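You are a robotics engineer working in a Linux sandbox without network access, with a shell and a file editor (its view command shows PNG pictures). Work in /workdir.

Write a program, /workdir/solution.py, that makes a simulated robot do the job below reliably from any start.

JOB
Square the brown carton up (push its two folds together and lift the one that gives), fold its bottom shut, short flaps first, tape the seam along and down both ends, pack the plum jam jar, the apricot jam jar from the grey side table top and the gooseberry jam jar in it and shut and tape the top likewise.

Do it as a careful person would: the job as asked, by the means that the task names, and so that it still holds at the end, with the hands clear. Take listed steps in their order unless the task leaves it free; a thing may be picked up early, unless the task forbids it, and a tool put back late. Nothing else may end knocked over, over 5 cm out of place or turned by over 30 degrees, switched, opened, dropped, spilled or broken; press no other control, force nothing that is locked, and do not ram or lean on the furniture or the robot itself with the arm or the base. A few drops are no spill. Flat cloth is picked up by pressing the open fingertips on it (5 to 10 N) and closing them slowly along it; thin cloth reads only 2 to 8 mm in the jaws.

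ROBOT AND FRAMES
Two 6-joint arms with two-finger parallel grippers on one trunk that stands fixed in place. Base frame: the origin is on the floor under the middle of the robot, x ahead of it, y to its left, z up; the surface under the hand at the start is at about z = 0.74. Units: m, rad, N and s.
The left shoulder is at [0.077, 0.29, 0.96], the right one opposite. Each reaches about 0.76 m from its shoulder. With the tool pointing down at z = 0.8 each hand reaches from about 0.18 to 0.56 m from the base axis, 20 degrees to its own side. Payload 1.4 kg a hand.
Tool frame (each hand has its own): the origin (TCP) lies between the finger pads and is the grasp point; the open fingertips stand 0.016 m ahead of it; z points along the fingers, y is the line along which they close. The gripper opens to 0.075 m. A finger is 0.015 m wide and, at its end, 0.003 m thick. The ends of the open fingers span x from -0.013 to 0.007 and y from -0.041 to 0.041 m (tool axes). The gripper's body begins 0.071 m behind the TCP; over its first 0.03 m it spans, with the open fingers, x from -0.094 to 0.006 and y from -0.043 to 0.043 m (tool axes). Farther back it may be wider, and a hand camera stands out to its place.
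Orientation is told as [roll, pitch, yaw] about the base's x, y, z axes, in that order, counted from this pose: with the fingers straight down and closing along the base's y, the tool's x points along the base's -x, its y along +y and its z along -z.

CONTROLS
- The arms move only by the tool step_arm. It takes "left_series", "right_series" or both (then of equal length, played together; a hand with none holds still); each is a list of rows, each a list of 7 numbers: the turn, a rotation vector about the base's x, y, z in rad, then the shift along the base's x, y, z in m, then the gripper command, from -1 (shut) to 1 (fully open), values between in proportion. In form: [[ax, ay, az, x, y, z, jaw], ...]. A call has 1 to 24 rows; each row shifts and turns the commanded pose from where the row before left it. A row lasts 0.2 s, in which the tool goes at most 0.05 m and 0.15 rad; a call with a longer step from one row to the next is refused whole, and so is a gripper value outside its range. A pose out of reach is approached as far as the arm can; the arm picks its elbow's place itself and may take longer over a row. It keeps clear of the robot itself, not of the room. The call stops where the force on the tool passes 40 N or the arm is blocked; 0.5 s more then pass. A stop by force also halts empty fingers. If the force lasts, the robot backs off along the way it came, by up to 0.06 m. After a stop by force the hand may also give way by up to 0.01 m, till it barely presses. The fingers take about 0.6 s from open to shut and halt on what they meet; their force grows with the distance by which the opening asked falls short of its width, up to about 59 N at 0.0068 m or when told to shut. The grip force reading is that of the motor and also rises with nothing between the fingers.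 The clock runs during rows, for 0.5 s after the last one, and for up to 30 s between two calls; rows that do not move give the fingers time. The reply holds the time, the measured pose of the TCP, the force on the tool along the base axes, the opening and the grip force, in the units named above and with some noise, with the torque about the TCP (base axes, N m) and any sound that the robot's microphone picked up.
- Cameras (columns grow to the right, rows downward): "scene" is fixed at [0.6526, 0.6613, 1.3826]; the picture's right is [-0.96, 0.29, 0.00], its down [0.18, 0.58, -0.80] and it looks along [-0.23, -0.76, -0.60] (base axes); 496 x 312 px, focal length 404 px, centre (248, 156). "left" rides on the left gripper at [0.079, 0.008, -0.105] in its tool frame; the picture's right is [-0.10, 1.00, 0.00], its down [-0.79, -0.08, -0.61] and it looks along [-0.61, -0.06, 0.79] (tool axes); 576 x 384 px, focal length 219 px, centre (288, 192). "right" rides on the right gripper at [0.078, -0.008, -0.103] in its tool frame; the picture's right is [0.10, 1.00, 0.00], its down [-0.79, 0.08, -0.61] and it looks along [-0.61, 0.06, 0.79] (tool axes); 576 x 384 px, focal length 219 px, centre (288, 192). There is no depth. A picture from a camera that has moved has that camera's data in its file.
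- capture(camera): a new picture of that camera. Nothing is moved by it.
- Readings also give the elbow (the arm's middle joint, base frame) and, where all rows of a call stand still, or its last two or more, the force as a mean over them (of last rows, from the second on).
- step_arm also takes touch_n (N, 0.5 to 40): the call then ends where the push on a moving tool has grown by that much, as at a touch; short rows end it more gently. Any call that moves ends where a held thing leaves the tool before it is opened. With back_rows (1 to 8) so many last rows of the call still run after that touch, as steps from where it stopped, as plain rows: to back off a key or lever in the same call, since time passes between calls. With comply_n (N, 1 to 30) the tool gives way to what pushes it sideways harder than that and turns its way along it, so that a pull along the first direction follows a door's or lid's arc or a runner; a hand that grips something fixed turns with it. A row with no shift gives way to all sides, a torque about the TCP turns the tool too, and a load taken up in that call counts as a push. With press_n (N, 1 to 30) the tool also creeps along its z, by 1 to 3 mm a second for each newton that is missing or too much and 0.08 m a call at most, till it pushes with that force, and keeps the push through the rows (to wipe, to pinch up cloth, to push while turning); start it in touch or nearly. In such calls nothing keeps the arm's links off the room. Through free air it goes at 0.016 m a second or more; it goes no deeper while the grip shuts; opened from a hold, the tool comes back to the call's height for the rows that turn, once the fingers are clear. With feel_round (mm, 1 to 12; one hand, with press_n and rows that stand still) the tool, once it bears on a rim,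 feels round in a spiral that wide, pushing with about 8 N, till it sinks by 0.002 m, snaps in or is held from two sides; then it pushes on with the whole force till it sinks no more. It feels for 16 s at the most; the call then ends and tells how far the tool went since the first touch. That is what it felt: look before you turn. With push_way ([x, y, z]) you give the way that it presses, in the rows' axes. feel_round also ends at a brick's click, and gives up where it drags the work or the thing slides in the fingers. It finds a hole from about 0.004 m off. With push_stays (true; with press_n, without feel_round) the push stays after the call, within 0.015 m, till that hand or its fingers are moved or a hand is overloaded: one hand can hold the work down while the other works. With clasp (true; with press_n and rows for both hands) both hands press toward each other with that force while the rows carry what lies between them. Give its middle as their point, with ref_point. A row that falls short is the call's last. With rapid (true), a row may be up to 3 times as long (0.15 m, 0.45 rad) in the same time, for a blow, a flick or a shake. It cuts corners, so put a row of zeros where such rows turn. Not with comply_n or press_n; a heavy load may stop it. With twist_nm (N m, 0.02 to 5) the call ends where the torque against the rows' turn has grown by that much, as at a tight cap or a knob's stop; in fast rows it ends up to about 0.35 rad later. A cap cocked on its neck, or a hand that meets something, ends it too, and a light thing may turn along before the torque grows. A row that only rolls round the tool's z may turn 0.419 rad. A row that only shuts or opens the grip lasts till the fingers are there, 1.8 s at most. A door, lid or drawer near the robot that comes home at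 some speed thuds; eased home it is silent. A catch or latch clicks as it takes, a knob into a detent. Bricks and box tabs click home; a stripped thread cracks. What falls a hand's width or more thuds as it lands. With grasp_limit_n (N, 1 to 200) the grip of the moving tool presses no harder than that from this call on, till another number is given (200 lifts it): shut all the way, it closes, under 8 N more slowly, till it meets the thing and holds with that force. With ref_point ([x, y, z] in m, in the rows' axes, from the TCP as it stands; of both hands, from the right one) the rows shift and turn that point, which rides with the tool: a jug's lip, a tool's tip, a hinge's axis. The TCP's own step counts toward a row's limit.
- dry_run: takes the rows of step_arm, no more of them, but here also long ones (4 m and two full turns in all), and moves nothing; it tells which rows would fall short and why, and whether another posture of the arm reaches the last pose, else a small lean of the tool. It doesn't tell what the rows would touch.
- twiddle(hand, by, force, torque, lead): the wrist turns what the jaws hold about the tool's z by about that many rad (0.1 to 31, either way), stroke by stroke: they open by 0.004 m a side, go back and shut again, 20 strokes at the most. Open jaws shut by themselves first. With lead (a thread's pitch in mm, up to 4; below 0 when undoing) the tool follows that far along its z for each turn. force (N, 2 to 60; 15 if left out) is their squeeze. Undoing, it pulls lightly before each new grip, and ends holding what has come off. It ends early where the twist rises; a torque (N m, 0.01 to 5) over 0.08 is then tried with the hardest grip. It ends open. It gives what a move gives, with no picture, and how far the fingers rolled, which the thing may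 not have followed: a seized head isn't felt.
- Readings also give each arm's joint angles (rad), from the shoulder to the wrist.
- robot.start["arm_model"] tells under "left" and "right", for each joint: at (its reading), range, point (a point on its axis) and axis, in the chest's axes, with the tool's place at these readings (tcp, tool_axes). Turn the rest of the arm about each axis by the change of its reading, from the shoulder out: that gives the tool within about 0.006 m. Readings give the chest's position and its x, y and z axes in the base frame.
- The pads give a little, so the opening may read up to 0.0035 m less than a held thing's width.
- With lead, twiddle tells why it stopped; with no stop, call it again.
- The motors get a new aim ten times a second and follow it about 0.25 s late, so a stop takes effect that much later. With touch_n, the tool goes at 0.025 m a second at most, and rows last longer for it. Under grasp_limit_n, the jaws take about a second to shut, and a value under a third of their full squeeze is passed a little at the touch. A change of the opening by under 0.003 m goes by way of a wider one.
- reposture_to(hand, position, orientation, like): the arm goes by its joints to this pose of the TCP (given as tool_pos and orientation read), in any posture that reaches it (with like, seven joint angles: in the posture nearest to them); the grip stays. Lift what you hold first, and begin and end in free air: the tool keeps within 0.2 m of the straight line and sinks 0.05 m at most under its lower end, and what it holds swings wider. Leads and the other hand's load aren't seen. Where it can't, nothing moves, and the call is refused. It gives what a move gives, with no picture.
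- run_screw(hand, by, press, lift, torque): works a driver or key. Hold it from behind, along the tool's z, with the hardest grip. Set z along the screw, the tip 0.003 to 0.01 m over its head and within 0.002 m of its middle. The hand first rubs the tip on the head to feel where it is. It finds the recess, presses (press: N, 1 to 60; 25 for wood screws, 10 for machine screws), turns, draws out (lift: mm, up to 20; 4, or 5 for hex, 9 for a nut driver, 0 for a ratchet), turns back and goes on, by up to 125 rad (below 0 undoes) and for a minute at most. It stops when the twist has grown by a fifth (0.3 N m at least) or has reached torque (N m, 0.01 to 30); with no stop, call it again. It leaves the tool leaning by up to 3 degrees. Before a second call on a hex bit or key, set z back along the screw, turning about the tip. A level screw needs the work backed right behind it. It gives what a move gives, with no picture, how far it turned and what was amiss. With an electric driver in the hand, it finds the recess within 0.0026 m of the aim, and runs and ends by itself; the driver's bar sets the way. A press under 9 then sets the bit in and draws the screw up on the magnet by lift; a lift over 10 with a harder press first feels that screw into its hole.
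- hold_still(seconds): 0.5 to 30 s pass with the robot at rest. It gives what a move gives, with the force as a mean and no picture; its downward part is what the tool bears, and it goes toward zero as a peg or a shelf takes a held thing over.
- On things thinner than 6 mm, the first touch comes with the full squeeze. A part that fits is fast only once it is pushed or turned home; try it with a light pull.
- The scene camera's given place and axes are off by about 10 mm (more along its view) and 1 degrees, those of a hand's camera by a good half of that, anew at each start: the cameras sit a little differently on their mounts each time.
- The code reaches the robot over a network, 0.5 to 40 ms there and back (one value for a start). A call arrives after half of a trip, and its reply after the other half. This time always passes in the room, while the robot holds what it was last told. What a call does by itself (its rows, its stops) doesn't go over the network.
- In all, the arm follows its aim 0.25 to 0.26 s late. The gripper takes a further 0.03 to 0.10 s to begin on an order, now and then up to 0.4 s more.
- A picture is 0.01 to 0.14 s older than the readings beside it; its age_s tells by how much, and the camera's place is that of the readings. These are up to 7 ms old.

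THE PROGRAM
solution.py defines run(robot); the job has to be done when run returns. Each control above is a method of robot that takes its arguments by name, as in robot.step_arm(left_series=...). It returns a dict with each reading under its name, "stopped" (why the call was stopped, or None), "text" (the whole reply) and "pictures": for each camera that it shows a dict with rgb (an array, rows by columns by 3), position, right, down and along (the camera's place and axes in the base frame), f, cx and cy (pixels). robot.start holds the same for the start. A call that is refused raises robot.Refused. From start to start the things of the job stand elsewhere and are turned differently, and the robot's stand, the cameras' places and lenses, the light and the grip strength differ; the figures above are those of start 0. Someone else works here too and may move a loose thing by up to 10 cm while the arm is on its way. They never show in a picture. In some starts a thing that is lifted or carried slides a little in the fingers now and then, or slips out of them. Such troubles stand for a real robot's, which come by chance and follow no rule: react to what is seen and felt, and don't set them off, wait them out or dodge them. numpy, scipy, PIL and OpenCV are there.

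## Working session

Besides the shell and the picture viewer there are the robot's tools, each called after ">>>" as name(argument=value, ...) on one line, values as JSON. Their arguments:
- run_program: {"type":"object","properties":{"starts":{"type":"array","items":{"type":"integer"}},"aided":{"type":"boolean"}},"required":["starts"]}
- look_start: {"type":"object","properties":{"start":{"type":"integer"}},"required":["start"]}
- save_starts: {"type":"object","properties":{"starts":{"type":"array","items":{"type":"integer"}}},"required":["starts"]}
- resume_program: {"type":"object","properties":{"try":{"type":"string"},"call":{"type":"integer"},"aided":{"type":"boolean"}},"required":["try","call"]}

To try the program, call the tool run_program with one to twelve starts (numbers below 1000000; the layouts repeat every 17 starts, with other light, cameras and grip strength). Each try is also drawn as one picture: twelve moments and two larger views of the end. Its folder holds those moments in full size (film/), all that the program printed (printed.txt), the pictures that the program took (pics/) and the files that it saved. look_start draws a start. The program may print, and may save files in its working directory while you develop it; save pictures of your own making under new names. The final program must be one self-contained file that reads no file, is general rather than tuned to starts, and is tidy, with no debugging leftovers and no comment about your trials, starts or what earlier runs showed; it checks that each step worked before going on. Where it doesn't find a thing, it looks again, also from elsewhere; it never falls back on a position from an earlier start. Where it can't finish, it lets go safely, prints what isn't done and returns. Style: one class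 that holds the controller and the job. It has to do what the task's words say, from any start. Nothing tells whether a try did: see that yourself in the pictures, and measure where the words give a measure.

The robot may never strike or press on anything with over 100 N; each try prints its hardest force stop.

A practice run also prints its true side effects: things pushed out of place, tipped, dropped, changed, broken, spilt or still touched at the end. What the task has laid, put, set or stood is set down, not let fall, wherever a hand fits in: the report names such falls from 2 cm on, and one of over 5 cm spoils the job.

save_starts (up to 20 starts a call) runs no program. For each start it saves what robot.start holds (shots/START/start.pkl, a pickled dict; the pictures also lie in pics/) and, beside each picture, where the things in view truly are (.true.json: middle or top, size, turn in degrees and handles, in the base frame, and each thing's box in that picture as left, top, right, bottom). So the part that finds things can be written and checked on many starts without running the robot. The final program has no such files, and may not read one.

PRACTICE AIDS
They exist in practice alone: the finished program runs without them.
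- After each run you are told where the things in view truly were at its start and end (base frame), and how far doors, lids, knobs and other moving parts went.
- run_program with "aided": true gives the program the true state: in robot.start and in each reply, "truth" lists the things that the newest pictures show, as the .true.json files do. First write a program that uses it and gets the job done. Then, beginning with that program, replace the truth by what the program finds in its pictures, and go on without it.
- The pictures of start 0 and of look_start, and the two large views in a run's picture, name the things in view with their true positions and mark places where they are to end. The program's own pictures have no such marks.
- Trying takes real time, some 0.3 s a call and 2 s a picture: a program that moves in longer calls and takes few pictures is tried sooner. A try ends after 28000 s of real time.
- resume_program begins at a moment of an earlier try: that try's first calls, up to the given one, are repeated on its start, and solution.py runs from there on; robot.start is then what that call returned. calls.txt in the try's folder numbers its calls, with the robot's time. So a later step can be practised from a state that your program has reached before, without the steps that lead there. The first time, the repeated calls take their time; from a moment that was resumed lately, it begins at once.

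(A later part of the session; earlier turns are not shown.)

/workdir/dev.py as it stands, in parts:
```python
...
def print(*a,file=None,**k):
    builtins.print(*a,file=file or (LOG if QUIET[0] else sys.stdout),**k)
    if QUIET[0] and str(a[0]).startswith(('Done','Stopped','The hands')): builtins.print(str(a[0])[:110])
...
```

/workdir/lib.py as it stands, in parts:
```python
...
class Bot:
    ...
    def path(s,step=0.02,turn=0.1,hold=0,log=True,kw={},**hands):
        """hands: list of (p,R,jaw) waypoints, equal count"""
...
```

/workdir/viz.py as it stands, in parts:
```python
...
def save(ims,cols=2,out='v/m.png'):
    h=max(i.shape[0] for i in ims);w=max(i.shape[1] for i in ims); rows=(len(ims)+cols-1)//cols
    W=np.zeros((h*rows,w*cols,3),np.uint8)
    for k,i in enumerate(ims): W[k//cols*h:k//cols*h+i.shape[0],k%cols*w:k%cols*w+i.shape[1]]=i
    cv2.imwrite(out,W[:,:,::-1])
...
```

```bash
cd /workdir; cat src/f_tape.py
```

```text
    # ------------------------------------------------------------ the tape gun

    def note_gun(self, middle, axes):
        self.gun = middle, axes
        self.obstacles['gun'] = lambda P: gun_distance((P - middle) @ axes)

    def gun_grips(self, middles, axes):
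        """Poses over and round the handle of a gun that lies in any number of ways."""
        return (middles + axes @ GUN_GRIP)[:, None] + vec(0.07, 0)[:, None] * UP, (axes @ GUN_IN_TOOL.T)[:, None]

    def ready_gun(self):
        """Drag the gun by its roll till it lies out of the way, with its handle handy."""
        for _ in range(4):
            self.refind_gun()
            middle, axes = self.gun
            roll, outline = middle + axes @ ROLL, (GUN_BALLS[:, :3] - ROLL) @ axes.T
            x, y, angle = grid(np.arange(-0.15, 0.16, 0.03), np.arange(-0.15, 0.16, 0.03), np.arange(-1.95, 2, 0.15))
            by = np.column_stack([x, y, 0 * x])
            share = np.linspace(0.2, 1, 5)[:, None, None]
            swept = (roll + share * by)[:, :, None] + outline @ np.swapaxes(turn(share * angle[:, None] * UP), -1, -2)
            room = np.min([distance(swept) for name, distance in self.obstacles.items() if name != 'gun'], 0) - GUN_BALLS[:, 3]
            apart = (self.carton_distance(swept) - GUN_BALLS[:, 3]).min(2)
            cost = 3 * np.hypot(x, y) + 0.15 * np.abs(angle) + 10 * np.maximum(0.06 - apart[-1], 0)
            cost += 10 * np.maximum(0.16 - (self.off_station(swept[-1]) - GUN_BALLS[:, 3]).min(1), 0)
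            cost += 9 * ((room.min((0, 2)) < 0.015) | (apart.min(0) < 0.02) | (self.inside_strip(roll + by) < 0.04))
            cost += 30 * np.maximum(0.015 - (trunk_distance(swept[-1] + 0.07 * UP) - GUN_BALLS[:, 3]).min(1), 0)
            cost -= 0.5 * (np.hypot(x, y) + np.abs(angle) < 0.01)
            turned = turn(angle[:, None] * UP) @ axes
            i = self.choose('the tape gun', 'right', *self.gun_grips(roll + by - turned @ ROLL, turned), cost, 0.056, ignore=['gun', 'arm'])
            if np.hypot(x[i], y[i]) + abs(angle[i]) < 0.01:
                return
            self.drag('gun', roll + 0.025 * UP, by[i], angle[i], 4.0, 0.05, pinch=True)
            self.note_gun(roll + by[i] - turned[i] @ ROLL, turned[i])
        raise Unfinished('the tape gun could not be turned to hand')

    def take_gun(self):
        """Grip the lying gun by its handle, bring it upright to the end wall and see how it sits in the fingers."""
        def grip():
            return self.gun[0] + self.gun[1] @ GUN_GRIP, self.gun[1] @ GUN_IN_TOOL.T

        was, R = grip()
        self.travel('right', was + 0.07 * UP, R, jaw=0.5)
        if not self.spot_gun([self.look('right')]):
            self.confirm_gun('right')
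        p, R = grip(); print('     regrip',f((p-was)*1000,1))
        if np.linalg.norm(p - was) > 0.02:
            raise Slipped('the tape gun is not where it was')
        self.go(right=[(p + 0.05 * UP, R), (p, R)], step=0.012)
        self.settle('right')
        self.stay(6, jaws={'right': -1.0}); self.show('right')
        if not 0.016 < self.width('right') < 0.03:
            raise Slipped('the fingers missed the handle of the tape gun')
        level, (top, way) = self.spot_sag(), self.seam()
        self.take_up('right', 'gun', 4.0, gun_in_hand(vec(0.03, -0.005, 0)), gun_in_hand(ROLLER),
                     np.column_stack([gun_in_hand(GUN_BALLS[:, :3]), GUN_BALLS[:, 3]]))
        self.shift('right', 0.06 * UP, step=0.008)
        self.travel('right', *self.gun_pose(top - (LONG / 2 + 0.036) * way - 0.05 * UP, way, np.radians(97)))
        sag = max(self.spot_sag() - level - 0.005, 0); print('     sag %.1f level %.1f'%(sag*57.3,level*57.3))
        if sag > 0.12:
            raise Slipped('the tape gun has slid in the fingers')
        self.held['right'].update(sag=sag, point=gun_in_hand(ROLLER, sag))

    def gun_pose(self, roller, way, lean):
        """Tool pose with the roller at a place and the gun's handle raised by lean from the way it is drawn."""
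        axes = frame(np.cross(UP, way), x=-np.cos(lean) * way - np.sin(lean) * UP)
        R = axes @ turn(-self.held['right'].get('sag', 0) * Y) @ GUN_IN_TOOL.T
        return roller - R @ self.held['right']['point'], R

    def roller(self):
        p, R = self.pose('right')
        return p + R @ self.held['right']['point']

    def plan_steadying(self, top, way, gun_postures):
        """Poses that bring one pad of the left hand down on the far flap, clear of the passing gun."""
        across = np.cross(way, UP)
        azimuth, tilt, roll, along = grid(bearing(-across) + np.arange(-0.2, 0.91, 0.1), np.arange(0.6, 1.15, 0.1),
                                          (-np.pi / 2, np.pi / 2), (0.0, 0.02, 0.04, 0.06, 0.075))
        R = leaning(azimuth, tilt, roll)
        upper = np.sign(R[:, 2, 1, None]) * Y * 0.0375
        p = top + along[:, None] * way + 0.052 * across - spin(R, TIP + upper)
        lower = (p + spin(R, TIP - upper * 1.1) - top) @ across - 0.01 * np.abs(R[:, :, 0] @ across)
        p = np.repeat(p[:, None], len(gun_postures), 1)
        i = self.choose('the far flap, beside the gun,', 'left', p, R[:, None], 9 * (lower < SHORT / 2 + CARD + 0.004) + 3 * np.abs(along - 0.04), 0.075, 0.02,
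                        ignore=['carton'], other=gun_postures)
        print('steady',f(np.r_[azimuth[i]-bearing(-across),tilt[i],roll[i],along[i],lower[i]],3))
        return [(p[i, 0] + 0.02 * UP + 0.012 * across, R[i]), (p[i, 0] + 0.008 * UP, R[i]), (p[i, 0], R[i])]

    def tape_seam(self):
        """Draw one strip up the end wall, along the seam and down the other end wall."""
        top, way = self.seam()
        radius, half, press = ROLLER_RADIUS, LONG / 2 + CARD, 6.0

        def pose(x, z, lean):
            return self.gun_pose(top + x * way + z * UP, way, np.radians(lean))

        def draw(x, z, lean, push=None, step=0.005, rest=0, counter=None, via=()):
            pushes = {} if push is None else {'right': push[0] * way + push[1] * UP}
            paths = {'right': [pose(*place) for place in (*via, (x, z, lean))]}
            if counter is not None:
                pushes['left'], paths['left'] = counter[0] * way + counter[1] * UP, [self.aimed('left')]
            self.go(**paths, step=step, swing=0.05, pushes=pushes, rest=rest); Taper(self,top,way).rep('%d %d'%(x*1000,z*1000))
            return (self.roller() - top) @ way, (self.roller() - top) @ UP

        ahead = [(-0.03, radius, 90), (0.01, radius, 80), (0.05, radius, 68), (half, radius, 50), (half + radius, -0.04, 40), (half + 0.045, -0.03, 59)]
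        steadying = self.plan_steadying(top, way, np.array([self.posture('right', *pose(*a)) for a in ahead]))
        start = -half - radius
        draw(start - 0.006, -0.05, 97)
        self.settle('right')
        for start in start + vec(0, 0.006, 0.012, 0.018):
            draw(start, -0.05, 97, (press, 0), rest=4, counter=(-2, -19))
            if self.exerted('right') @ way > 0.6 * press:
                break
            if self.lag('right') @ way < -0.025:
                raise Unfinished('the roller did not meet the end wall')
        self.heard.clear()
        wall = draw(start, -0.003, 97, (press, 1))[0]
        if 'rip' not in self.heard:
            draw(wall - 0.03, -0.003, 97, (0, 0), counter=(0, -12))
            raise Unfinished('the tape did not catch on the end wall')
        self.heard.clear()
        half += min(wall + half + radius - 0.005, 0)
        draw(wall + 0.002, radius + 0.008, 97, (1.2, 0), 0.003)
        edge = wall + radius - 0.004
        draw(edge + 0.006, radius + 0.008, 97, (0.3, 0), 0.003, counter=(0, -12))
        draw(edge + 0.008, radius, 97, (0.3, -press), 0.002)
        level = draw(-0.03, radius, 90)[1]; self.ck('half')
        self.shift('left', -0.04 * self.aimed('left')[1][:, 2], step=0.008, pushes={'left': np.zeros(3)})
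        self.travel('left', *steadying[0], jaw=1.0)
        self.go(left=steadying[1:], step=0.004)
        self.stay(3, pushes={'left': -11 * UP})
        x = draw(half - 0.022, level, 54, via=np.linspace((-0.03, level, 90), (half - 0.022, level, 54), 5)[1:-1])[0]
        x = draw(2 * half - 0.032 - x, level, 50)[0]; self.ck('edge')
        torn = 'snap' in self.heard
        draw(x, level, 50, (0, -0.5), rest=2)
        wall = half + radius - 0.003
        draw(wall + 0.007, level, 45, (0, 0), 0.003)
        draw(wall + 0.007, -0.012, 40, (0, 0), 0.003)
        self.settle('right', within=0.002)
        draw(wall, -0.014, 40, (-press, -0.5), 0.001, rest=2, counter=(3, -12))
        draw(wall, -0.053, 40, (-press, -1)); self.ck('down')
        draw(wall, -0.055, 59, (-0.8 * press, -1), via=[(wall, -0.054, 50)])
        draw(wall + 0.002, -0.055, 59, (0, 0), 0.002, rest=2, counter=(0, -11))
        draw(wall + 0.035, -0.03, 59)
        self.go(left=steadying[1::-1], step=0.006, pushes={'left': np.zeros(3)})
        self.park('left')
        self.go(right=[pose(wall + 0.03, 0.05, 59), pose(0.0, 0.06, 65)], step=0.012, swing=0.05)
        if torn:
            raise Unfinished('the tape was cut on the way')

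    def check_tape(self):
        """Look at both ends: the strip has to show along the seam and down the end wall."""
        way = self.seam()[1]
        views = [self.look_at(hand, self.corners()[::5], facing=-SIDE[hand] * way) for hand in HANDS]
        if not self.spot_carton(views):
            self.refind_carton()
        top, way = self.seam()
        across = np.cross(way, UP)
        seam = np.fmax(*(contrast(view, top + np.linspace(-0.09, 0.09, 10)[:, None] * way, across) for view in views)); print('     tape seam',f(seam*100))
        bare = np.sum(seam < 0.08) >= 4
        for view in views:
            end = -SIDE[view['name']] * way
            corner = top + (LONG / 2 + CARD) * end; print('     tape wall %.2f'%(unit(view['place'] - corner) @ end),f(100*contrast(view, corner - vec(0.012, 0.022)[:, None] * UP, across)))
            if unit(view['place'] - corner) @ end > 0.35:
                bare |= np.all(contrast(view, corner - vec(0.012, 0.022)[:, None] * UP, across) < 0.07)
        if bare:
            raise Unfinished('the tape does not lie as it should')
```

```bash
cd /workdir; cat > t50.py <<'EOF'
import sys,glob,os,re
from PIL import Image, ImageDraw
def pics(run):
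    L=sorted((int(os.path.basename(p).split('_')[0]),p) for p in glob.glob(run+'/pics/*.png'))
    return L
rows=[]
for run in sys.argv[1:]:
    L=pics(run)
    # tape checks: a left picture after a gap of 30+ that follows a right picture, then a right picture
    found=[]
    for i in range(1,len(L)-1):
        if L[i][0]-L[i-1][0]>=30 and L[i][1].endswith('left.png') and L[i-1][1].endswith('right.png') and L[i+1][1].endswith('right.png') and L[i+1][0]-L[i][0]<8:
            found.append((L[i],L[i+1]))
    print(run,[(a[0],b[0]) for a,b in found])
    rows.append((run,[x for pair in found for x in pair]))
W,H=384,256
n=max(len(r[1]) for r in rows)
im=Image.new('RGB',(W*n,H*len(rows)))
d=ImageDraw.Draw(im)
for j,(run,L) in enumerate(rows):
    for i,(k,p) in enumerate(L):
        im.paste(Image.open(p).convert('RGB').crop((96,20,480,276)),(i*W,j*H))
        d.text((i*W+3,j*H+3),run[-11:]+' %d'%k,fill=(255,0,0))
im.save('v/m.png')
EOF
python t50.py runs/084_start36 runs/084_start37 runs/084_start46 runs/084_start48
```

```text
runs/084_start36 [(386, 389), (730, 733)]
runs/084_start37 [(432, 435), (771, 774)]
runs/084_start46 [(477, 480), (799, 802)]
runs/084_start48 [(396, 399), (770, 773)]
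```

View /workdir/v/m.png

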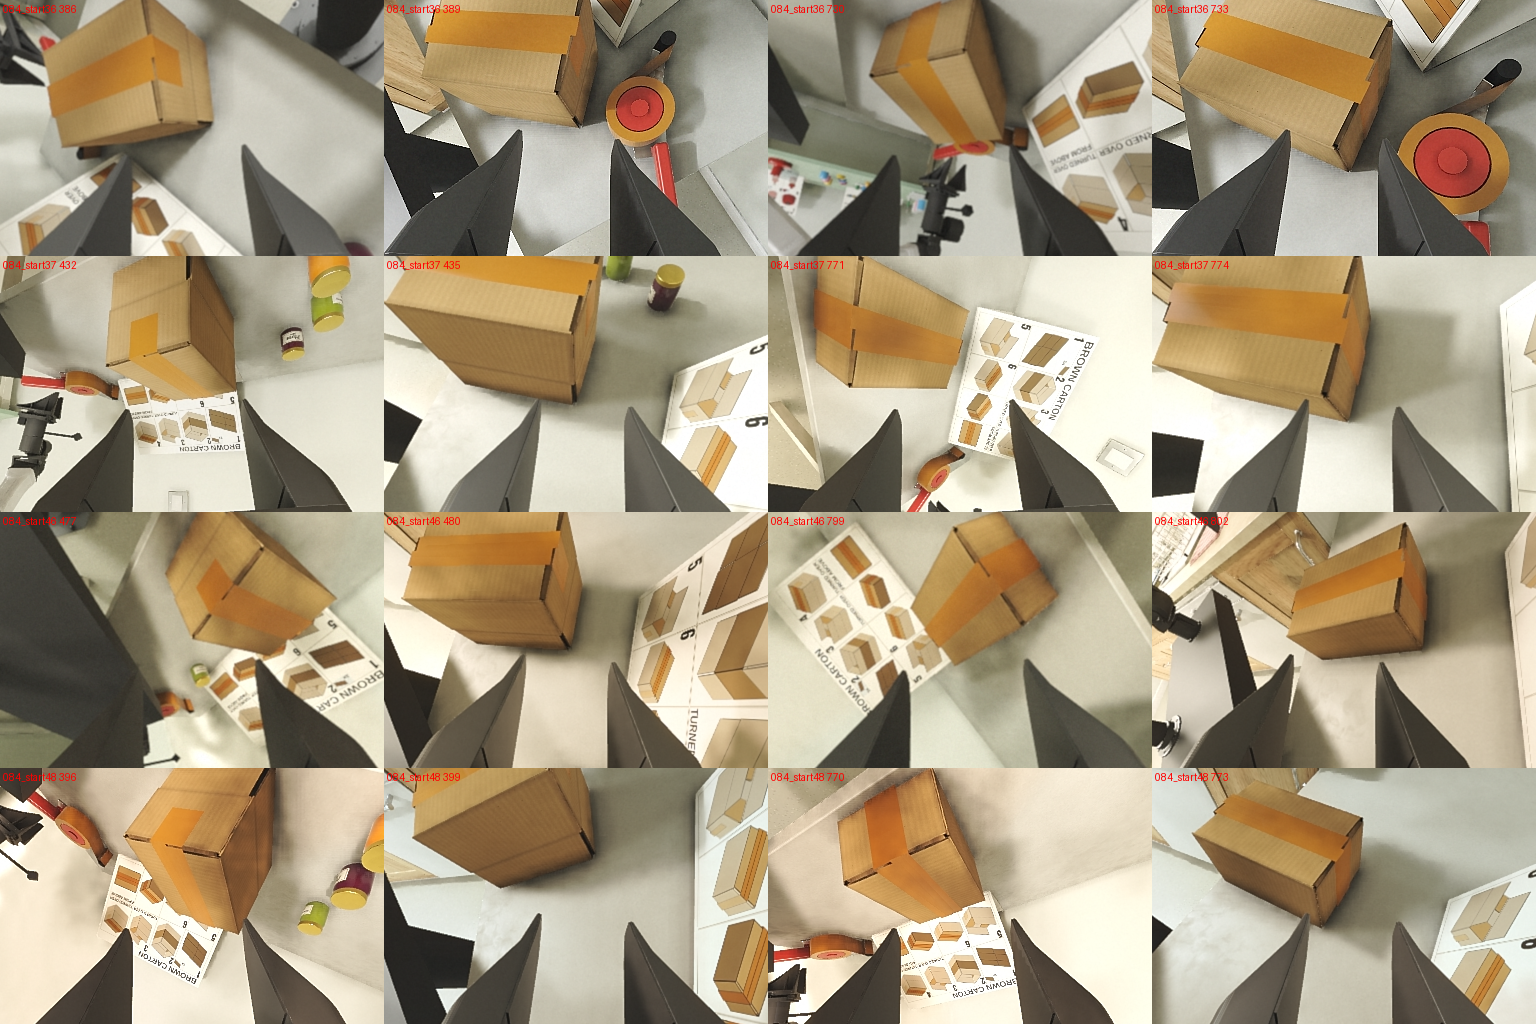

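>>> run_program(starts=[50,40,47,44,51,39,49,43,52,38,41,42])

```text
start 50: the program ran to its end; ended at 1307 s after 734 calls; force stops 0; side effects: none; picture: runs/085_start50/film.png
truly, at the start (base frame, m): brown carton middle [0.416, -0.263, 0.742], turned -141.0 degrees; plum jam jar middle [0.561, -0.167, 0.771], turned 132.0 degrees; brown carton inside top [0.39, -0.231, 0.813], turned -141.0 degrees; apricot jam jar middle [0.782, -0.21, 0.771], turned -147.0 degrees; gooseberry jam jar middle [0.557, -0.038, 0.771], turned 15.0 degrees; brown carton back bottom flap middle [0.254, -0.285, 0.751], turned to 0.0 degrees (shut 90.0, open 0.0); brown carton back wall middle [0.307, -0.351, 0.751], turned to 178.0 degrees (shut 90.0, open 0.0); brown carton right bottom flap middle [0.233, -0.307, 0.744], turned to -0.0 degrees (shut 90.0, open 0.0); brown carton front bottom flap middle [0.364, -0.198, 0.742], turned to 0.0 degrees (shut 90.0, open 0.0); brown carton back top flap middle [0.359, -0.416, 0.751], turned to 0.0 degrees (shut 90.0, open 0.0); brown carton left bottom flap middle [0.39, -0.182, 0.748], turned to 0.0 degrees (shut 90.0, open 0.0); brown carton left wall middle [0.44, -0.245, 0.748], turned to 2.0 degrees (shut 90.0, open 0.0); brown carton front top flap middle [0.468, -0.329, 0.742], turned to 0.0 degrees (shut 90.0, open 0.0); brown carton left top flap middle [0.489, -0.307, 0.748], turned to 0.0 degrees (shut 90.0, open 0.0); carton leaflet middle [0.563, -0.512, 0.873], turned -131.0 degrees
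truly, at the end (base frame, m): brown carton middle [0.508, -0.125, 0.79], turned -48.0 degrees; brown carton back wall middle [0.406, -0.226, 0.79], turned to 92.8 degrees (shut 90.0, open 0.0); brown carton back top flap middle [0.433, -0.202, 0.838], turned to 90.1 degrees (shut 90.0, open 0.0); red tape gun middle [0.18, -0.646, 0.769], turned -4.0 degrees; brown carton right top flap middle [0.501, -0.225, 0.834], turned to 90.5 degrees (shut 90.0, open 0.0); carton leaflet middle [0.563, -0.512, 0.873], turned -131.0 degrees; brown carton left top flap middle [0.414, -0.125, 0.834], turned to 89.9 degrees (shut 90.0, open 0.0); brown carton front top flap middle [0.482, -0.149, 0.838], turned to 90.3 degrees (shut 90.0, open 0.0); brown carton left wall middle [0.388, -0.1, 0.79], turned to 87.2 degrees (shut 90.0, open 0.0)
truly, parts that move: brown carton back bottom flap turns from 90 (shut) to 0 (open) degrees: 0 at the start, -6.7 to 90.4 on the way, 90 at the end; brown carton back wall turns from 90 (shut) to 0 (open) degrees: 178 at the start, 45.5 to 178 on the way, 92.8 at the end; brown carton right bottom flap turns from 90 (shut) to 0 (open) degrees: -0 at the start, -0 to 154.8 on the way, 89.7 at the end; brown carton front bottom flap turns from 90 (shut) to 0 (open) degrees: 0 at the start, -0.1 to 90.3 on the way, 90 at the end; brown carton back top flap turns from 90 (shut) to 0 (open) degrees: 0 at the start, -1.2 to 90.4 on the way, 90.1 at the end; brown carton left bottom flap turns from 90 (shut) to 0 (open) degrees: 0 at the start, 0 to 153.8 on the way, 89.7 at the end; brown carton left wall turns from 90 (shut) to 0 (open) degrees: 2 at the start, 2 to 134.5 on the way, 87.2 at the end; brown carton front top flap turns from 90 (shut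) to 0 (open) degrees: 0 at the start, -1.5 to 90.3 on the way, 90.3 at the end
Done: the carton holds 3 jars and is taped at both ends.

start 40: the program ran to its end; ended at 1435 s after 791 calls; force stops 0; side effects: none; picture: runs/085_start40/film.png
truly, at the start (base frame, m): plum jam jar middle [0.366, -0.002, 0.771], turned -140.0 degrees; brown carton inside top [0.226, -0.139, 0.813], turned -133.0 degrees; apricot jam jar middle [0.605, -0.09, 0.771], turned -138.0 degrees; gooseberry jam jar middle [0.486, -0.129, 0.771], turned 179.0 degrees; carton leaflet middle [0.445, -0.421, 0.873], turned -133.0 degrees; brown carton back top flap middle [0.223, -0.327, 0.751], turned to 0.0 degrees (shut 90.0, open 0.0); brown carton front top flap middle [0.319, -0.225, 0.742], turned to 0.0 degrees (shut 90.0, open 0.0); brown carton left bottom flap middle [0.219, -0.091, 0.748], turned to 0.0 degrees (shut 90.0, open 0.0); brown carton left top flap middle [0.336, -0.2, 0.748], turned to 0.0 degrees (shut 90.0, open 0.0); brown carton front bottom flap middle [0.196, -0.111, 0.742], turned to 0.0 degrees (shut 90.0, open 0.0); brown carton left wall middle [0.278, -0.146, 0.748], turned to 2.0 degrees (shut 90.0, open 0.0); brown carton back wall middle [0.162, -0.27, 0.751], turned to 178.0 degrees (shut 90.0, open 0.0); brown carton back bottom flap middle [0.101, -0.213, 0.751], turned to 0.0 degrees (shut 90.0, open 0.0); red tape gun middle [0.116, -0.524, 0.769], turned -40.0 degrees; light switch rocker middle [0.519, -0.589, 1.193], turned to 7.0 degrees (shut -7.0, open 7.0)
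truly, at the end (base frame, m): brown carton middle [0.432, 0.005, 0.79], turned -48.0 degrees; carton leaflet middle [0.445, -0.421, 0.873], turned -133.0 degrees; red tape gun middle [0.106, -0.544, 0.769], turned -14.0 degrees; light switch rocker middle [0.519, -0.589, 1.193], turned to 7.0 degrees (shut -7.0, open 7.0); brown carton back wall middle [0.33, -0.097, 0.79], turned to 92.8 degrees (shut 90.0, open 0.0); brown carton back top flap middle [0.357, -0.073, 0.838], turned to 90.1 degrees (shut 90.0, open 0.0); brown carton right top flap middle [0.425, -0.096, 0.834], turned to 89.9 degrees (shut 90.0, open 0.0); brown carton right wall middle [0.45, -0.121, 0.79], turned to 87.2 degrees (shut 90.0, open 0.0); brown carton left wall middle [0.312, 0.029, 0.79], turned to 87.2 degrees (shut 90.0, open 0.0); brown carton left top flap middle [0.338, 0.004, 0.834], turned to 89.9 degrees (shut 90.0, open 0.0)
truly, parts that move: brown carton back top flap turns from 90 (shut) to 0 (open) degrees: 0 at the start, -1.5 to 90.4 on the way, 90.1 at the end; brown carton front top flap turns from 90 (shut) to 0 (open) degrees: 0 at the start, -1 to 90.3 on the way, 90.2 at the end; brown carton left bottom flap turns from 90 (shut) to 0 (open) degrees: 0 at the start, 0 to 153.1 on the way, 89.7 at the end; brown carton left top flap turns from 90 (shut) to 0 (open) degrees: 0 at the start, 0 to 105.7 on the way, 89.9 at the end; brown carton front bottom flap turns from 90 (shut) to 0 (open) degrees: 0 at the start, -1.9 to 90.3 on the way, 90 at the end; brown carton left wall turns from 90 (shut) to 0 (open) degrees: 2 at the start, 2 to 133.9 on the way, 87.2 at the end; brown carton back wall turns from 90 (shut) to 0 (open) degrees: 178 at the start, 46.1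 to 178 on the way, 92.8 at the end; brown carton back bottom flap turns from 90 (shut) to 0 (open) degrees: 0 at the start, -10.2 to 90.4 on the way, 90 at the end
Trying again: the plum slipped out of the fingers.
Done: the carton holds 3 jars and is taped at both ends.

start 47: the program ran to its end; ended at 1406 s after 790 calls; force stops 0; side effects: none; picture: runs/085_start47/film.png
truly, at the start (base frame, m): plum jam jar middle [0.52, -0.158, 0.771], turned 118.0 degrees; brown carton inside top [0.393, -0.25, 0.813], turned -153.0 degrees; apricot jam jar middle [0.651, -0.068, 0.771], turned 84.0 degrees; gooseberry jam jar middle [0.761, -0.177, 0.771], turned 13.0 degrees; brown carton back bottom flap middle [0.249, -0.275, 0.751], turned to 0.0 degrees (shut 90.0, open 0.0); brown carton back wall middle [0.286, -0.35, 0.751], turned to 178.0 degrees (shut 90.0, open 0.0); brown carton right bottom flap middle [0.224, -0.292, 0.744], turned to -0.0 degrees (shut 90.0, open 0.0); brown carton front bottom flap middle [0.374, -0.212, 0.742], turned to 0.0 degrees (shut 90.0, open 0.0); brown carton left bottom flap middle [0.403, -0.202, 0.748], turned to 0.0 degrees (shut 90.0, open 0.0); brown carton left wall middle [0.439, -0.274, 0.748], turned to 2.0 degrees (shut 90.0, open 0.0); brown carton back top flap middle [0.324, -0.425, 0.751], turned to 0.0 degrees (shut 90.0, open 0.0); brown carton front top flap middle [0.449, -0.362, 0.742], turned to 0.0 degrees (shut 90.0, open 0.0); brown carton left top flap middle [0.474, -0.345, 0.748], turned to 0.0 degrees (shut 90.0, open 0.0); red tape gun middle [0.221, -0.568, 0.769], turned -31.0 degrees; carton leaflet middle [0.597, -0.568, 0.873], turned -135.0 degrees
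truly, at the end (base frame, m): brown carton middle [0.516, -0.125, 0.79], turned -50.0 degrees; red tape gun middle [0.203, -0.623, 0.769], turned -4.0 degrees; brown carton back wall middle [0.411, -0.222, 0.79], turned to 92.8 degrees (shut 90.0, open 0.0); brown carton back top flap middle [0.438, -0.199, 0.838], turned to 90.2 degrees (shut 90.0, open 0.0); brown carton left top flap middle [0.422, -0.122, 0.834], turned to 90.0 degrees (shut 90.0, open 0.0); brown carton front top flap middle [0.489, -0.148, 0.838], turned to 90.3 degrees (shut 90.0, open 0.0); carton leaflet middle [0.597, -0.568, 0.873], turned -135.0 degrees; brown carton left wall middle [0.398, -0.096, 0.79], turned to 87.2 degrees (shut 90.0, open 0.0)
truly, parts that move: brown carton back bottom flap turns from 90 (shut) to 0 (open) degrees: 0 at the start, -1.4 to 90.4 on the way, 90 at the end; brown carton back wall turns from 90 (shut) to 0 (open) degrees: 178 at the start, 46.2 to 178 on the way, 92.8 at the end; brown carton right bottom flap turns from 90 (shut) to 0 (open) degrees: -0 at the start, -0 to 155.1 on the way, 89.7 at the end; brown carton front bottom flap turns from 90 (shut) to 0 (open) degrees: 0 at the start, -0.1 to 90.4 on the way, 90 at the end; brown carton left bottom flap turns from 90 (shut) to 0 (open) degrees: 0 at the start, 0 to 151.7 on the way, 89.7 at the end; brown carton left wall turns from 90 (shut) to 0 (open) degrees: 2 at the start, 2 to 133.8 on the way, 87.2 at the end; brown carton back top flap turns from 90 (shut) to 0 (open) degrees: 0 at the start, -1 to 90.4 on the way, 90.2 at the end; brown carton front top flap turns from 90 (shut) to 0 (open) degrees: 0 at the start, -2 to 90.3 on the way, 90.3 at the end
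Trying again: the gooseberry slipped out of the fingers.
Done: the carton holds 3 jars and is taped at both ends.

start 44: the program ran to its end; ended at 875 s after 452 calls; force stops 0; side effects: none; picture: runs/085_start44/film.png
truly, at the start (base frame, m): brown carton middle [0.428, -0.301, 0.742], turned -135.0 degrees; plum jam jar middle [0.648, -0.273, 0.771], turned 22.0 degrees; brown carton inside top [0.398, -0.271, 0.813], turned -135.0 degrees; apricot jam jar middle [0.618, -0.1, 0.771], turned 148.0 degrees; gooseberry jam jar middle [0.745, -0.19, 0.771], turned -95.0 degrees; brown carton back bottom flap middle [0.27, -0.34, 0.751], turned to 0.0 degrees (shut 90.0, open 0.0); brown carton front bottom flap middle [0.369, -0.241, 0.742], turned to 0.0 degrees (shut 90.0, open 0.0); brown carton left bottom flap middle [0.393, -0.223, 0.748], turned to 0.0 degrees (shut 90.0, open 0.0); brown carton back wall middle [0.329, -0.399, 0.751], turned to 178.0 degrees (shut 90.0, open 0.0); brown carton right bottom flap middle [0.251, -0.364, 0.744], turned to -0.0 degrees (shut 90.0, open 0.0); brown carton left wall middle [0.449, -0.279, 0.748], turned to 2.0 degrees (shut 90.0, open 0.0); brown carton back top flap middle [0.388, -0.459, 0.751], turned to 0.0 degrees (shut 90.0, open 0.0); brown carton front top flap middle [0.487, -0.36, 0.742], turned to 0.0 degrees (shut 90.0, open 0.0); brown carton left top flap middle [0.506, -0.336, 0.748], turned to 0.0 degrees (shut 90.0, open 0.0); red tape gun middle [0.237, -0.617, 0.769], turned -39.0 degrees; carton leaflet middle [0.597, -0.568, 0.873], turned -135.0 degrees
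truly, at the end (base frame, m): brown carton middle [0.562, -0.184, 0.843], turned -112.0 degrees; plum jam jar middle [0.71, -0.099, 0.771], turned 38.0 degrees; brown carton inside top [0.496, -0.235, 0.847], turned -112.0 degrees; apricot jam jar middle [0.641, -0.026, 0.771], turned 154.0 degrees; gooseberry jam jar middle [0.745, -0.19, 0.771], turned -95.0 degrees; brown carton back bottom flap middle [0.477, -0.267, 0.842], turned to 90.0 degrees (shut 90.0, open 0.0); brown carton back wall middle [0.509, -0.318, 0.844], turned to 92.7 degrees (shut 90.0, open 0.0); brown carton left bottom flap middle [0.496, -0.23, 0.91], turned to 90.8 degrees (shut 90.0, open 0.0); red tape gun middle [0.233, -0.676, 0.769], turned 4.0 degrees; brown carton left wall middle [0.537, -0.246, 0.945], turned to 87.3 degrees (shut 90.0, open 0.0); brown carton front bottom flap middle [0.504, -0.199, 0.845], turned to 90.3 degrees (shut 90.0, open 0.0); brown carton left top flap middle [0.611, -0.276, 0.945], turned to 0.8 degrees (shut 90.0, open 0.0); carton leaflet middle [0.597, -0.568, 0.873], turned -135.0 degrees
truly, parts that move: brown carton back bottom flap turns from 90 (shut) to 0 (open) degrees: 0 at the start, -6.8 to 90.5 on the way, 90 at the end; brown carton front bottom flap turns from 90 (shut) to 0 (open) degrees: 0 at the start, -0.1 to 90.4 on the way, 90.3 at the end; brown carton left bottom flap turns from 90 (shut) to 0 (open) degrees: 0 at the start, 0 to 153.2 on the way, 90.8 at the end; brown carton back wall turns from 90 (shut) to 0 (open) degrees: 178 at the start, 46.4 to 178 on the way, 92.7 at the end; brown carton right bottom flap turns from 90 (shut) to 0 (open) degrees: -0 at the start, -0 to 155.7 on the way, 90 at the end; brown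 carton left wall turns from 90 (shut) to 0 (open) degrees: 2 at the start, 2 to 133.6 on the way, 87.3 at the end; brown carton back top flap turns from 90 (shut) to 0 (open) degrees: 0 at the start, 0 to 5.6 on the way, 1.4 at the end; brown carton front top flap turns from 90 (shut) to 0 (open) degrees: 0 at the start, -1 to 3.8 on the way, 1.5 at the end
Trying again: the carton slipped from between the fingertips.
Trying again: the fingers missed the flap.
Trying again: the fingers missed the flap.
Stopped: a move was cut short: out of reach. Not done: turning the carton over, packing the plum jam jar, packing the apricot jam jar, packing the gooseberry jam jar, looking at the packed carton, shutting and taping the top.

start 51: the program ran to its end; ended at 1326 s after 747 calls; force stops 0; side effects: none; picture: runs/085_start51/film.png
truly, at the start (base frame, m): brown carton middle [0.425, -0.12, 0.742], turned -135.0 degrees; plum jam jar middle [0.693, 0.174, 0.771], turned -81.0 degrees; brown carton inside top [0.395, -0.09, 0.813], turned -135.0 degrees; apricot jam jar middle [0.568, 0.063, 0.771], turned 64.0 degrees; gooseberry jam jar middle [0.657, -0.061, 0.771], turned 150.0 degrees; brown carton back bottom flap middle [0.267, -0.159, 0.751], turned to 0.0 degrees (shut 90.0, open 0.0); brown carton back wall middle [0.326, -0.218, 0.751], turned to 178.0 degrees (shut 90.0, open 0.0); brown carton front bottom flap middle [0.366, -0.06, 0.742], turned to 0.0 degrees (shut 90.0, open 0.0); brown carton left bottom flap middle [0.39, -0.042, 0.748], turned to 0.0 degrees (shut 90.0, open 0.0); brown carton left wall middle [0.446, -0.099, 0.748], turned to 2.0 degrees (shut 90.0, open 0.0); brown carton back top flap middle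 [0.385, -0.278, 0.751], turned to 0.0 degrees (shut 90.0, open 0.0); brown carton front top flap middle [0.484, -0.179, 0.742], turned to 0.0 degrees (shut 90.0, open 0.0); brown carton left top flap middle [0.503, -0.155, 0.748], turned to 0.0 degrees (shut 90.0, open 0.0); red tape gun middle [0.247, -0.416, 0.769], turned -40.0 degrees
truly, at the end (base frame, m): brown carton middle [0.377, -0.151, 0.79], turned 132.0 degrees; red tape gun middle [0.23, -0.475, 0.769], turned 21.0 degrees; brown carton front top flap middle [0.404, -0.128, 0.838], turned to 90.2 degrees (shut 90.0, open 0.0); brown carton left top flap middle [0.472, -0.151, 0.833], turned to 91.7 degrees (shut 90.0, open 0.0); brown carton left wall middle [0.497, -0.177, 0.79], turned to 87.2 degrees (shut 90.0, open 0.0); carton leaflet middle [0.633, -0.392, 0.873], turned -135.0 degrees; brown carton right top flap middle [0.386, -0.051, 0.834], turned to 89.9 degrees (shut 90.0, open 0.0); brown carton back top flap middle [0.453, -0.074, 0.838], turned to 90.1 degrees (shut 90.0, open 0.0)
truly, parts that move: brown carton back bottom flap turns from 90 (shut) to 0 (open) degrees: 0 at the start, -4.8 to 90.4 on the way, 90 at the end; brown carton back wall turns from 90 (shut) to 0 (open) degrees: 178 at the start, 46.7 to 178 on the way, 92.8 at the end; brown carton front bottom flap turns from 90 (shut) to 0 (open) degrees: 0 at the start, -2 to 90.4 on the way, 90 at the end; brown carton left bottom flap turns from 90 (shut) to 0 (open) degrees: 0 at the start, 0 to 151.3 on the way, 89.7 at the end; brown carton left wall turns from 90 (shut) to 0 (open) degrees: 2 at the start, 2 to 133.3 on the way, 87.2 at the end; brown carton back top flap turns from 90 (shut) to 0 (open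) degrees: 0 at the start, -1.7 to 90.1 on the way, 90.1 at the end; brown carton front top flap turns from 90 (shut) to 0 (open) degrees: 0 at the start, -1.4 to 90.4 on the way, 90.2 at the end; brown carton left top flap turns from 90 (shut) to 0 (open) degrees: 0 at the start, 0 to 156.2 on the way, 91.7 at the end
Done: the carton holds 3 jars and is taped at both ends.

start 39: the program ran to its end; ended at 1422 s after 794 calls; force stops 0; side effects: none; picture: runs/085_start39/film.png
truly, at the start (base frame, m): brown carton middle [0.315, -0.321, 0.742], turned -133.0 degrees; plum jam jar middle [0.542, -0.253, 0.771], turned -81.0 degrees; brown carton inside top [0.284, -0.292, 0.813], turned -133.0 degrees; apricot jam jar middle [0.47, -0.18, 0.771], turned -118.0 degrees; gooseberry jam jar middle [0.606, -0.074, 0.771], turned -56.0 degrees; brown carton back wall middle [0.219, -0.423, 0.751], turned to 178.0 degrees (shut 90.0, open 0.0); brown carton back top flap middle [0.28, -0.481, 0.751], turned to 0.0 degrees (shut 90.0, open 0.0); brown carton left wall middle [0.335, -0.299, 0.748], turned to 2.0 degrees (shut 90.0, open 0.0); brown carton back bottom flap middle [0.158, -0.366, 0.751], turned to 0.0 degrees (shut 90.0, open 0.0); brown carton front top flap middle [0.376, -0.379, 0.742], turned to 0.0 degrees (shut 90.0, open 0.0); brown carton left top flap middle [0.393, -0.354, 0.748], turned to 0.0 degrees (shut 90.0, open 0.0); brown carton front bottom flap middle [0.254, -0.264, 0.742], turned to 0.0 degrees (shut 90.0, open 0.0); brown carton left bottom flap middle [0.277, -0.245, 0.748], turned to 0.0 degrees (shut 90.0, open 0.0); red tape gun middle [0.11, -0.567, 0.769], turned -39.0 degrees; carton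 leaflet middle [0.508, -0.559, 0.873], turned -134.0 degrees
truly, at the end (base frame, m): brown carton middle [0.48, -0.091, 0.79], turned -50.0 degrees; red tape gun middle [0.059, -0.575, 0.769], turned -28.0 degrees; carton leaflet middle [0.508, -0.559, 0.873], turned -134.0 degrees; brown carton back wall middle [0.375, -0.189, 0.79], turned to 92.7 degrees (shut 90.0, open 0.0); brown carton back top flap middle [0.402, -0.166, 0.838], turned to 90.2 degrees (shut 90.0, open 0.0); brown carton right top flap middle [0.469, -0.192, 0.833], turned to 91.4 degrees (shut 90.0, open 0.0); brown carton right wall middle [0.493, -0.218, 0.79], turned to 87.3 degrees (shut 90.0, open 0.0); brown carton left top flap middle [0.386, -0.089, 0.834], turned to 90.0 degrees (shut 90.0, open 0.0); brown carton front top flap middle [0.453, -0.114, 0.838], turned to 90.3 degrees (shut 90.0, open 0.0); brown carton left wall middle [0.362, -0.063, 0.79], turned to 87.3 degrees (shut 90.0, open 0.0)
truly, parts that move: brown carton back wall turns from 90 (shut) to 0 (open) degrees: 178 at the start, 46.1 to 178 on the way, 92.7 at the end; brown carton back top flap turns from 90 (shut) to 0 (open) degrees: 0 at the start, -1.5 to 90.4 on the way, 90.2 at the end; brown carton left wall turns from 90 (shut) to 0 (open) degrees: 2 at the start, 2 to 133.9 on the way, 87.3 at the end; brown carton back bottom flap turns from 90 (shut) to 0 (open) degrees: 0 at the start, -7.3 to 90.5 on the way, 90 at the end; brown carton front top flap turns from 90 (shut) to 0 (open) degrees: 0 at the start, -1 to 90.3 on the way, 90.3 at the end; brown carton left top flap turns from 90 (shut) to 0 (open) degrees: 0 at the start, 0 to 105 on the way, 90 at the end; brown carton front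 bottom flap turns from 90 (shut) to 0 (open) degrees: 0 at the start, -0.9 to 90.4 on the way, 90 at the end; brown carton left bottom flap turns from 90 (shut) to 0 (open) degrees: 0 at the start, 0 to 152.4 on the way, 89.7 at the end
Done: the carton holds 3 jars and is taped at both ends.

start 49: the program ran to its end; ended at 1366 s after 839 calls; force stops 5, the hardest at 46 N; side effects: none; picture: runs/085_start49/film.png
truly, at the start (base frame, m): brown carton middle [0.428, -0.141, 0.742], turned -141.0 degrees; plum jam jar middle [0.575, -0.079, 0.771], turned -46.0 degrees; brown carton inside top [0.402, -0.109, 0.813], turned -141.0 degrees; apricot jam jar middle [0.416, 0.033, 0.772], turned 118.0 degrees; gooseberry jam jar middle [0.627, -0.14, 0.771], turned 169.0 degrees; brown carton back top flap middle [0.372, -0.294, 0.751], turned to 0.0 degrees (shut 90.0, open 0.0); carton leaflet middle [0.526, -0.427, 0.873], turned -135.0 degrees; brown carton back wall middle [0.319, -0.229, 0.751], turned to 178.0 degrees (shut 90.0, open 0.0); brown carton front top flap middle [0.481, -0.207, 0.742], turned to 0.0 degrees (shut 90.0, open 0.0); brown carton left top flap middle [0.502, -0.185, 0.748], turned to 0.0 degrees (shut 90.0, open 0.0); brown carton left bottom flap middle [0.401, -0.06, 0.748], turned to 0.0 degrees (shut 90.0, open 0.0); brown carton front bottom flap middle [0.375, -0.076, 0.742], turned to -0.0 degrees (shut 90.0, open 0.0); brown carton back bottom flap middle [0.267, -0.164, 0.751], turned to 0.0 degrees (shut 90.0, open 0.0); brown carton left wall middle [0.452, -0.122, 0.748], turned to 2.0 degrees (shut 90.0, open 0.0); red tape gun middle [0.139, -0.442, 0.769], turned -50.0 degrees
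truly, at the end (base frame, m): brown carton middle [0.323, -0.08, 0.859], turned -45.0 degrees; plum jam jar middle [0.673, -0.024, 0.771], turned -44.0 degrees; brown carton inside top [0.374, -0.03, 0.901], turned -45.0 degrees; gooseberry jam jar middle [0.623, 0.065, 0.771], turned -132.0 degrees; red tape gun middle [0.179, -0.5, 0.769], turned -9.0 degrees; carton leaflet middle [0.526, -0.427, 0.873], turned -135.0 degrees; brown carton front bottom flap middle [0.344, -0.06, 0.928], turned to 53.3 degrees (shut 90.0, open 0.0); light switch rocker middle [0.554, -0.554, 1.193], turned to 7.0 degrees (shut -7.0, open 7.0); brown carton right bottom flap middle [0.424, -0.078, 0.902], turned to 91.2 degrees (shut 90.0, open 0.0); brown carton right wall middle [0.448, -0.104, 0.859], turned to 87.2 degrees (shut 90.0, open 0.0); brown carton front top flap middle [0.324, -0.08, 0.775], turned to 1.1 degrees (shut 90.0, open 0.0); brown carton left wall middle [0.305, 0.04, 0.859], turned to 87.2 degrees (shut 90.0, open 0.0); brown carton right top flap middle [0.448, -0.104, 0.779], turned to -0.0 degrees (shut 90.0, open 0.0); brown carton left bottom flap middle [0.328, 0.014, 0.902], turned to 92.0 degrees (shut 90.0, open 0.0); brown carton left top flap middle [0.305, 0.04, 0.779], turned to 0.0 degrees (shut 90.0, open 0.0); brown carton back bottom flap middle [0.409, -0.004, 0.928], turned to 53.2 degrees (shut 90.0, open 0.0)
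truly, parts that move: brown carton back top flap turns from 90 (shut) to 0 (open) degrees: 0 at the start, -2 to 3.7 on the way, 1.1 at the end; brown carton back wall turns from 90 (shut) to 0 (open) degrees: 178 at the start, 45.5 to 178 on the way, 92.8 at the end; brown carton front top flap turns from 90 (shut) to 0 (open) degrees: 0 at the start, -0.6 to 4.5 on the way, 1.1 at the end; brown carton left top flap turns from 90 (shut) to 0 (open) degrees: 0 at the start, 0 to 0 on the way, 0 at the end; brown carton left bottom flap turns from 90 (shut) to 0 (open) degrees: 0 at the start, 0 to 153 on the way, 92 at the end; brown carton front bottom flap turns from 90 (shut) to 0 (open) degrees: -0 at the start, -0.6 to 90.5 on the way, 53.3 at the end; brown carton back bottom flap turns from 90 (shut) to 0 (open) degrees: 0 at the start, -5.7 to 90.4 on the way, 53.2 at the end; brown carton left wall turns from 90 (shut) to 0 (open) degrees: 2 at the start, 2 to 134.5 on the way, 87.2 at the end
Trying again: the tape gun is not to be seen.
Trying again: the tape gun is not to be seen.
Trying again: a move was cut short: out of reach.
Trying again: a move was cut short: out of reach.
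Trying again: a move was cut short: stopped in row 3 (left hand): the force on the tool passed its limit at 43 N (the readings are from after the stop); the commanded pose is now the measured one.
Trying again: a move was cut short: out of reach.
Trying again: a move was cut short: out of reach.
Trying again: a move was cut short: stopped in row 3 (left hand): the force on the tool passed its limit at 44 N (the readings are from after the stop); the commanded pose is now the measured one.
Trying again: a move was cut short: out of reach.
Trying again: a move was cut short: out of reach.
Trying again: a move was cut short: stopped in row 3 (left hand): the force on the tool passed its limit at 46 N (the readings are from after the stop); the commanded pose is now the measured one.
Trying again: a move was cut short: out of reach.
Trying again: a move was cut short: out of reach.
Trying again: a move was cut short: stopped in row 2 (left hand): the force on the tool passed its limit at 45 N (the readings are from after the stop); the commanded pose is now the measured one.
Trying again: a move was cut short: out of reach.
Trying again: a move was cut short: out of reach.
Stopped: a move was cut short: stopped in row 2 (left hand): the force on the tool passed its limit at 46 N (the readings are from after the stop); the commanded pose is now the measured one. Not done: shutting and taping the bottom, turning the carton over, packing the plum jam jar, packing the apricot jam jar, packing the gooseberry jam jar, looking at the packed carton, shutting and taping the top.

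start 43: the program ran to its end; ended at 1490 s after 848 calls; force stops 0; side effects: none; picture: runs/085_start43/film.png
truly, at the start (base frame, m): brown carton middle [0.463, -0.194, 0.742], turned -135.0 degrees; plum jam jar middle [0.6, -0.095, 0.771], turned 144.0 degrees; brown carton inside top [0.433, -0.165, 0.813], turned -135.0 degrees; apricot jam jar middle [0.771, -0.179, 0.771], turned 136.0 degrees; gooseberry jam jar middle [0.723, -0.094, 0.771], turned -141.0 degrees; brown carton back bottom flap middle [0.305, -0.234, 0.751], turned to 0.0 degrees (shut 90.0, open 0.0); brown carton right bottom flap middle [0.286, -0.258, 0.744], turned to -0.0 degrees (shut 90.0, open 0.0); brown carton back wall middle [0.364, -0.293, 0.751], turned to 178.0 degrees (shut 90.0, open 0.0); brown carton back top flap middle [0.424, -0.353, 0.751], turned to 0.0 degrees (shut 90.0, open 0.0); brown carton front bottom flap middle [0.404, -0.135, 0.742], turned to 0.0 degrees (shut 90.0, open 0.0); brown carton left bottom flap middle [0.428, -0.117, 0.748], turned to 0.0 degrees (shut 90.0, open 0.0); brown carton left wall middle [0.484, -0.173, 0.748], turned to 2.0 degrees (shut 90.0, open 0.0); red tape gun middle [0.272, -0.511, 0.769], turned -39.0 degrees; brown carton front top flap middle [0.522, -0.254, 0.742], turned to 0.0 degrees (shut 90.0, open 0.0); brown carton left top flap middle [0.541, -0.23, 0.748], turned to 0.0 degrees (shut 90.0, open 0.0); carton leaflet middle [0.632, -0.462, 0.873], turned -135.0 degrees
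truly, at the end (base frame, m): brown carton middle [0.395, -0.197, 0.79], turned 134.0 degrees; red tape gun middle [0.246, -0.548, 0.769], turned 2.0 degrees; brown carton front top flap middle [0.421, -0.172, 0.838], turned to 90.2 degrees (shut 90.0, open 0.0); brown carton right top flap middle [0.4, -0.096, 0.834], turned to 89.9 degrees (shut 90.0, open 0.0); brown carton back top flap middle [0.469, -0.118, 0.838], turned to 90.3 degrees (shut 90.0, open 0.0); carton leaflet middle [0.632, -0.462, 0.873], turned -135.0 degrees; brown carton right wall middle [0.374, -0.072, 0.79], turned to 87.4 degrees (shut 90.0, open 0.0); brown carton back wall middle [0.494, -0.093, 0.79], turned to 92.6 degrees (shut 90.0, open 0.0)
truly, parts that move: brown carton back bottom flap turns from 90 (shut) to 0 (open) degrees: 0 at the start, -1.5 to 90.4 on the way, 90 at the end; brown carton right bottom flap turns from 90 (shut) to 0 (open) degrees: -0 at the start, -0 to 151.5 on the way, 89.7 at the end; brown carton back wall turns from 90 (shut) to 0 (open) degrees: 178 at the start, 45 to 178 on the way, 92.6 at the end; brown carton back top flap turns from 90 (shut) to 0 (open) degrees: 0 at the start, -3.4 to 90.3 on the way, 90.3 at the end; brown carton front bottom flap turns from 90 (shut) to 0 (open) degrees: 0 at the start, -1.8 to 90.4 on the way, 90 at the end; brown carton left bottom flap turns from 90 (shut) to 0 (open) degrees: 0 at the start, -0.1 to 153.3 on the way, 89.9 at the end; brown carton left wall turns from 90 (shut) to 0 (open) degrees: 2 at the start, 2 to 135 on the way, 87.4 at the end; brown carton front top flap turns from 90 (shut) to 0 (open) degrees: 0 at the start, -0.3 to 90.4 on the way, 90.2 at the end
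Trying again: a move was cut short: out of reach.
Trying again: a move was cut short: out of reach.
Done: the carton holds 3 jars and is taped at both ends.

start 52: the program ran to its end; ended at 1274 s after 720 calls; force stops 0; side effects: none; picture: runs/085_start52/film.png
truly, at the start (base frame, m): brown carton middle [0.44, -0.166, 0.742], turned -133.0 degrees; plum jam jar middle [0.668, -0.147, 0.771], turned -155.0 degrees; brown carton inside top [0.409, -0.138, 0.813], turned -133.0 degrees; apricot jam jar middle [0.592, -0.074, 0.771], turned -177.0 degrees; gooseberry jam jar middle [0.632, -0.249, 0.771], turned 168.0 degrees; brown carton back wall middle [0.344, -0.269, 0.751], turned to 178.0 degrees (shut 90.0, open 0.0); brown carton back bottom flap middle [0.283, -0.212, 0.751], turned to 0.0 degrees (shut 90.0, open 0.0); brown carton back top flap middle [0.406, -0.326, 0.751], turned to 0.0 degrees (shut 90.0, open 0.0); brown carton right bottom flap middle [0.265, -0.236, 0.744], turned to -0.0 degrees (shut 90.0, open 0.0); brown carton front bottom flap middle [0.378, -0.109, 0.742], turned to 0.0 degrees (shut 90.0, open 0.0); brown carton left wall middle [0.46, -0.144, 0.748], turned to 2.0 degrees (shut 90.0, open 0.0); brown carton front top flap middle [0.501, -0.224, 0.742], turned to 0.0 degrees (shut 90.0, open 0.0); brown carton left bottom flap middle [0.402, -0.09, 0.748], turned to 0.0 degrees (shut 90.0, open 0.0); brown carton left top flap middle [0.519, -0.199, 0.748], turned to 0.0 degrees (shut 90.0, open 0.0); red tape gun middle [0.233, -0.456, 0.769], turned -39.0 degrees; carton leaflet middle [0.632, -0.462, 0.873], turned -135.0 degrees
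truly, at the end (base frame, m): brown carton middle [0.392, -0.176, 0.79], turned 132.0 degrees; red tape gun middle [0.235, -0.523, 0.769], turned 3.0 degrees; brown carton front top flap middle [0.419, -0.152, 0.838], turned to 90.2 degrees (shut 90.0, open 0.0); brown carton left top flap middle [0.487, -0.177, 0.832], turned to 92.6 degrees (shut 90.0, open 0.0); carton leaflet middle [0.632, -0.462, 0.873], turned -135.0 degrees; brown carton right top flap middle [0.401, -0.076, 0.834], turned to 89.9 degrees (shut 90.0, open 0.0); brown carton back top flap middle [0.469, -0.1, 0.838], turned to 90.2 degrees (shut 90.0, open 0.0); brown carton right wall middle [0.377, -0.05, 0.79], turned to 87.3 degrees (shut 90.0, open 0.0)
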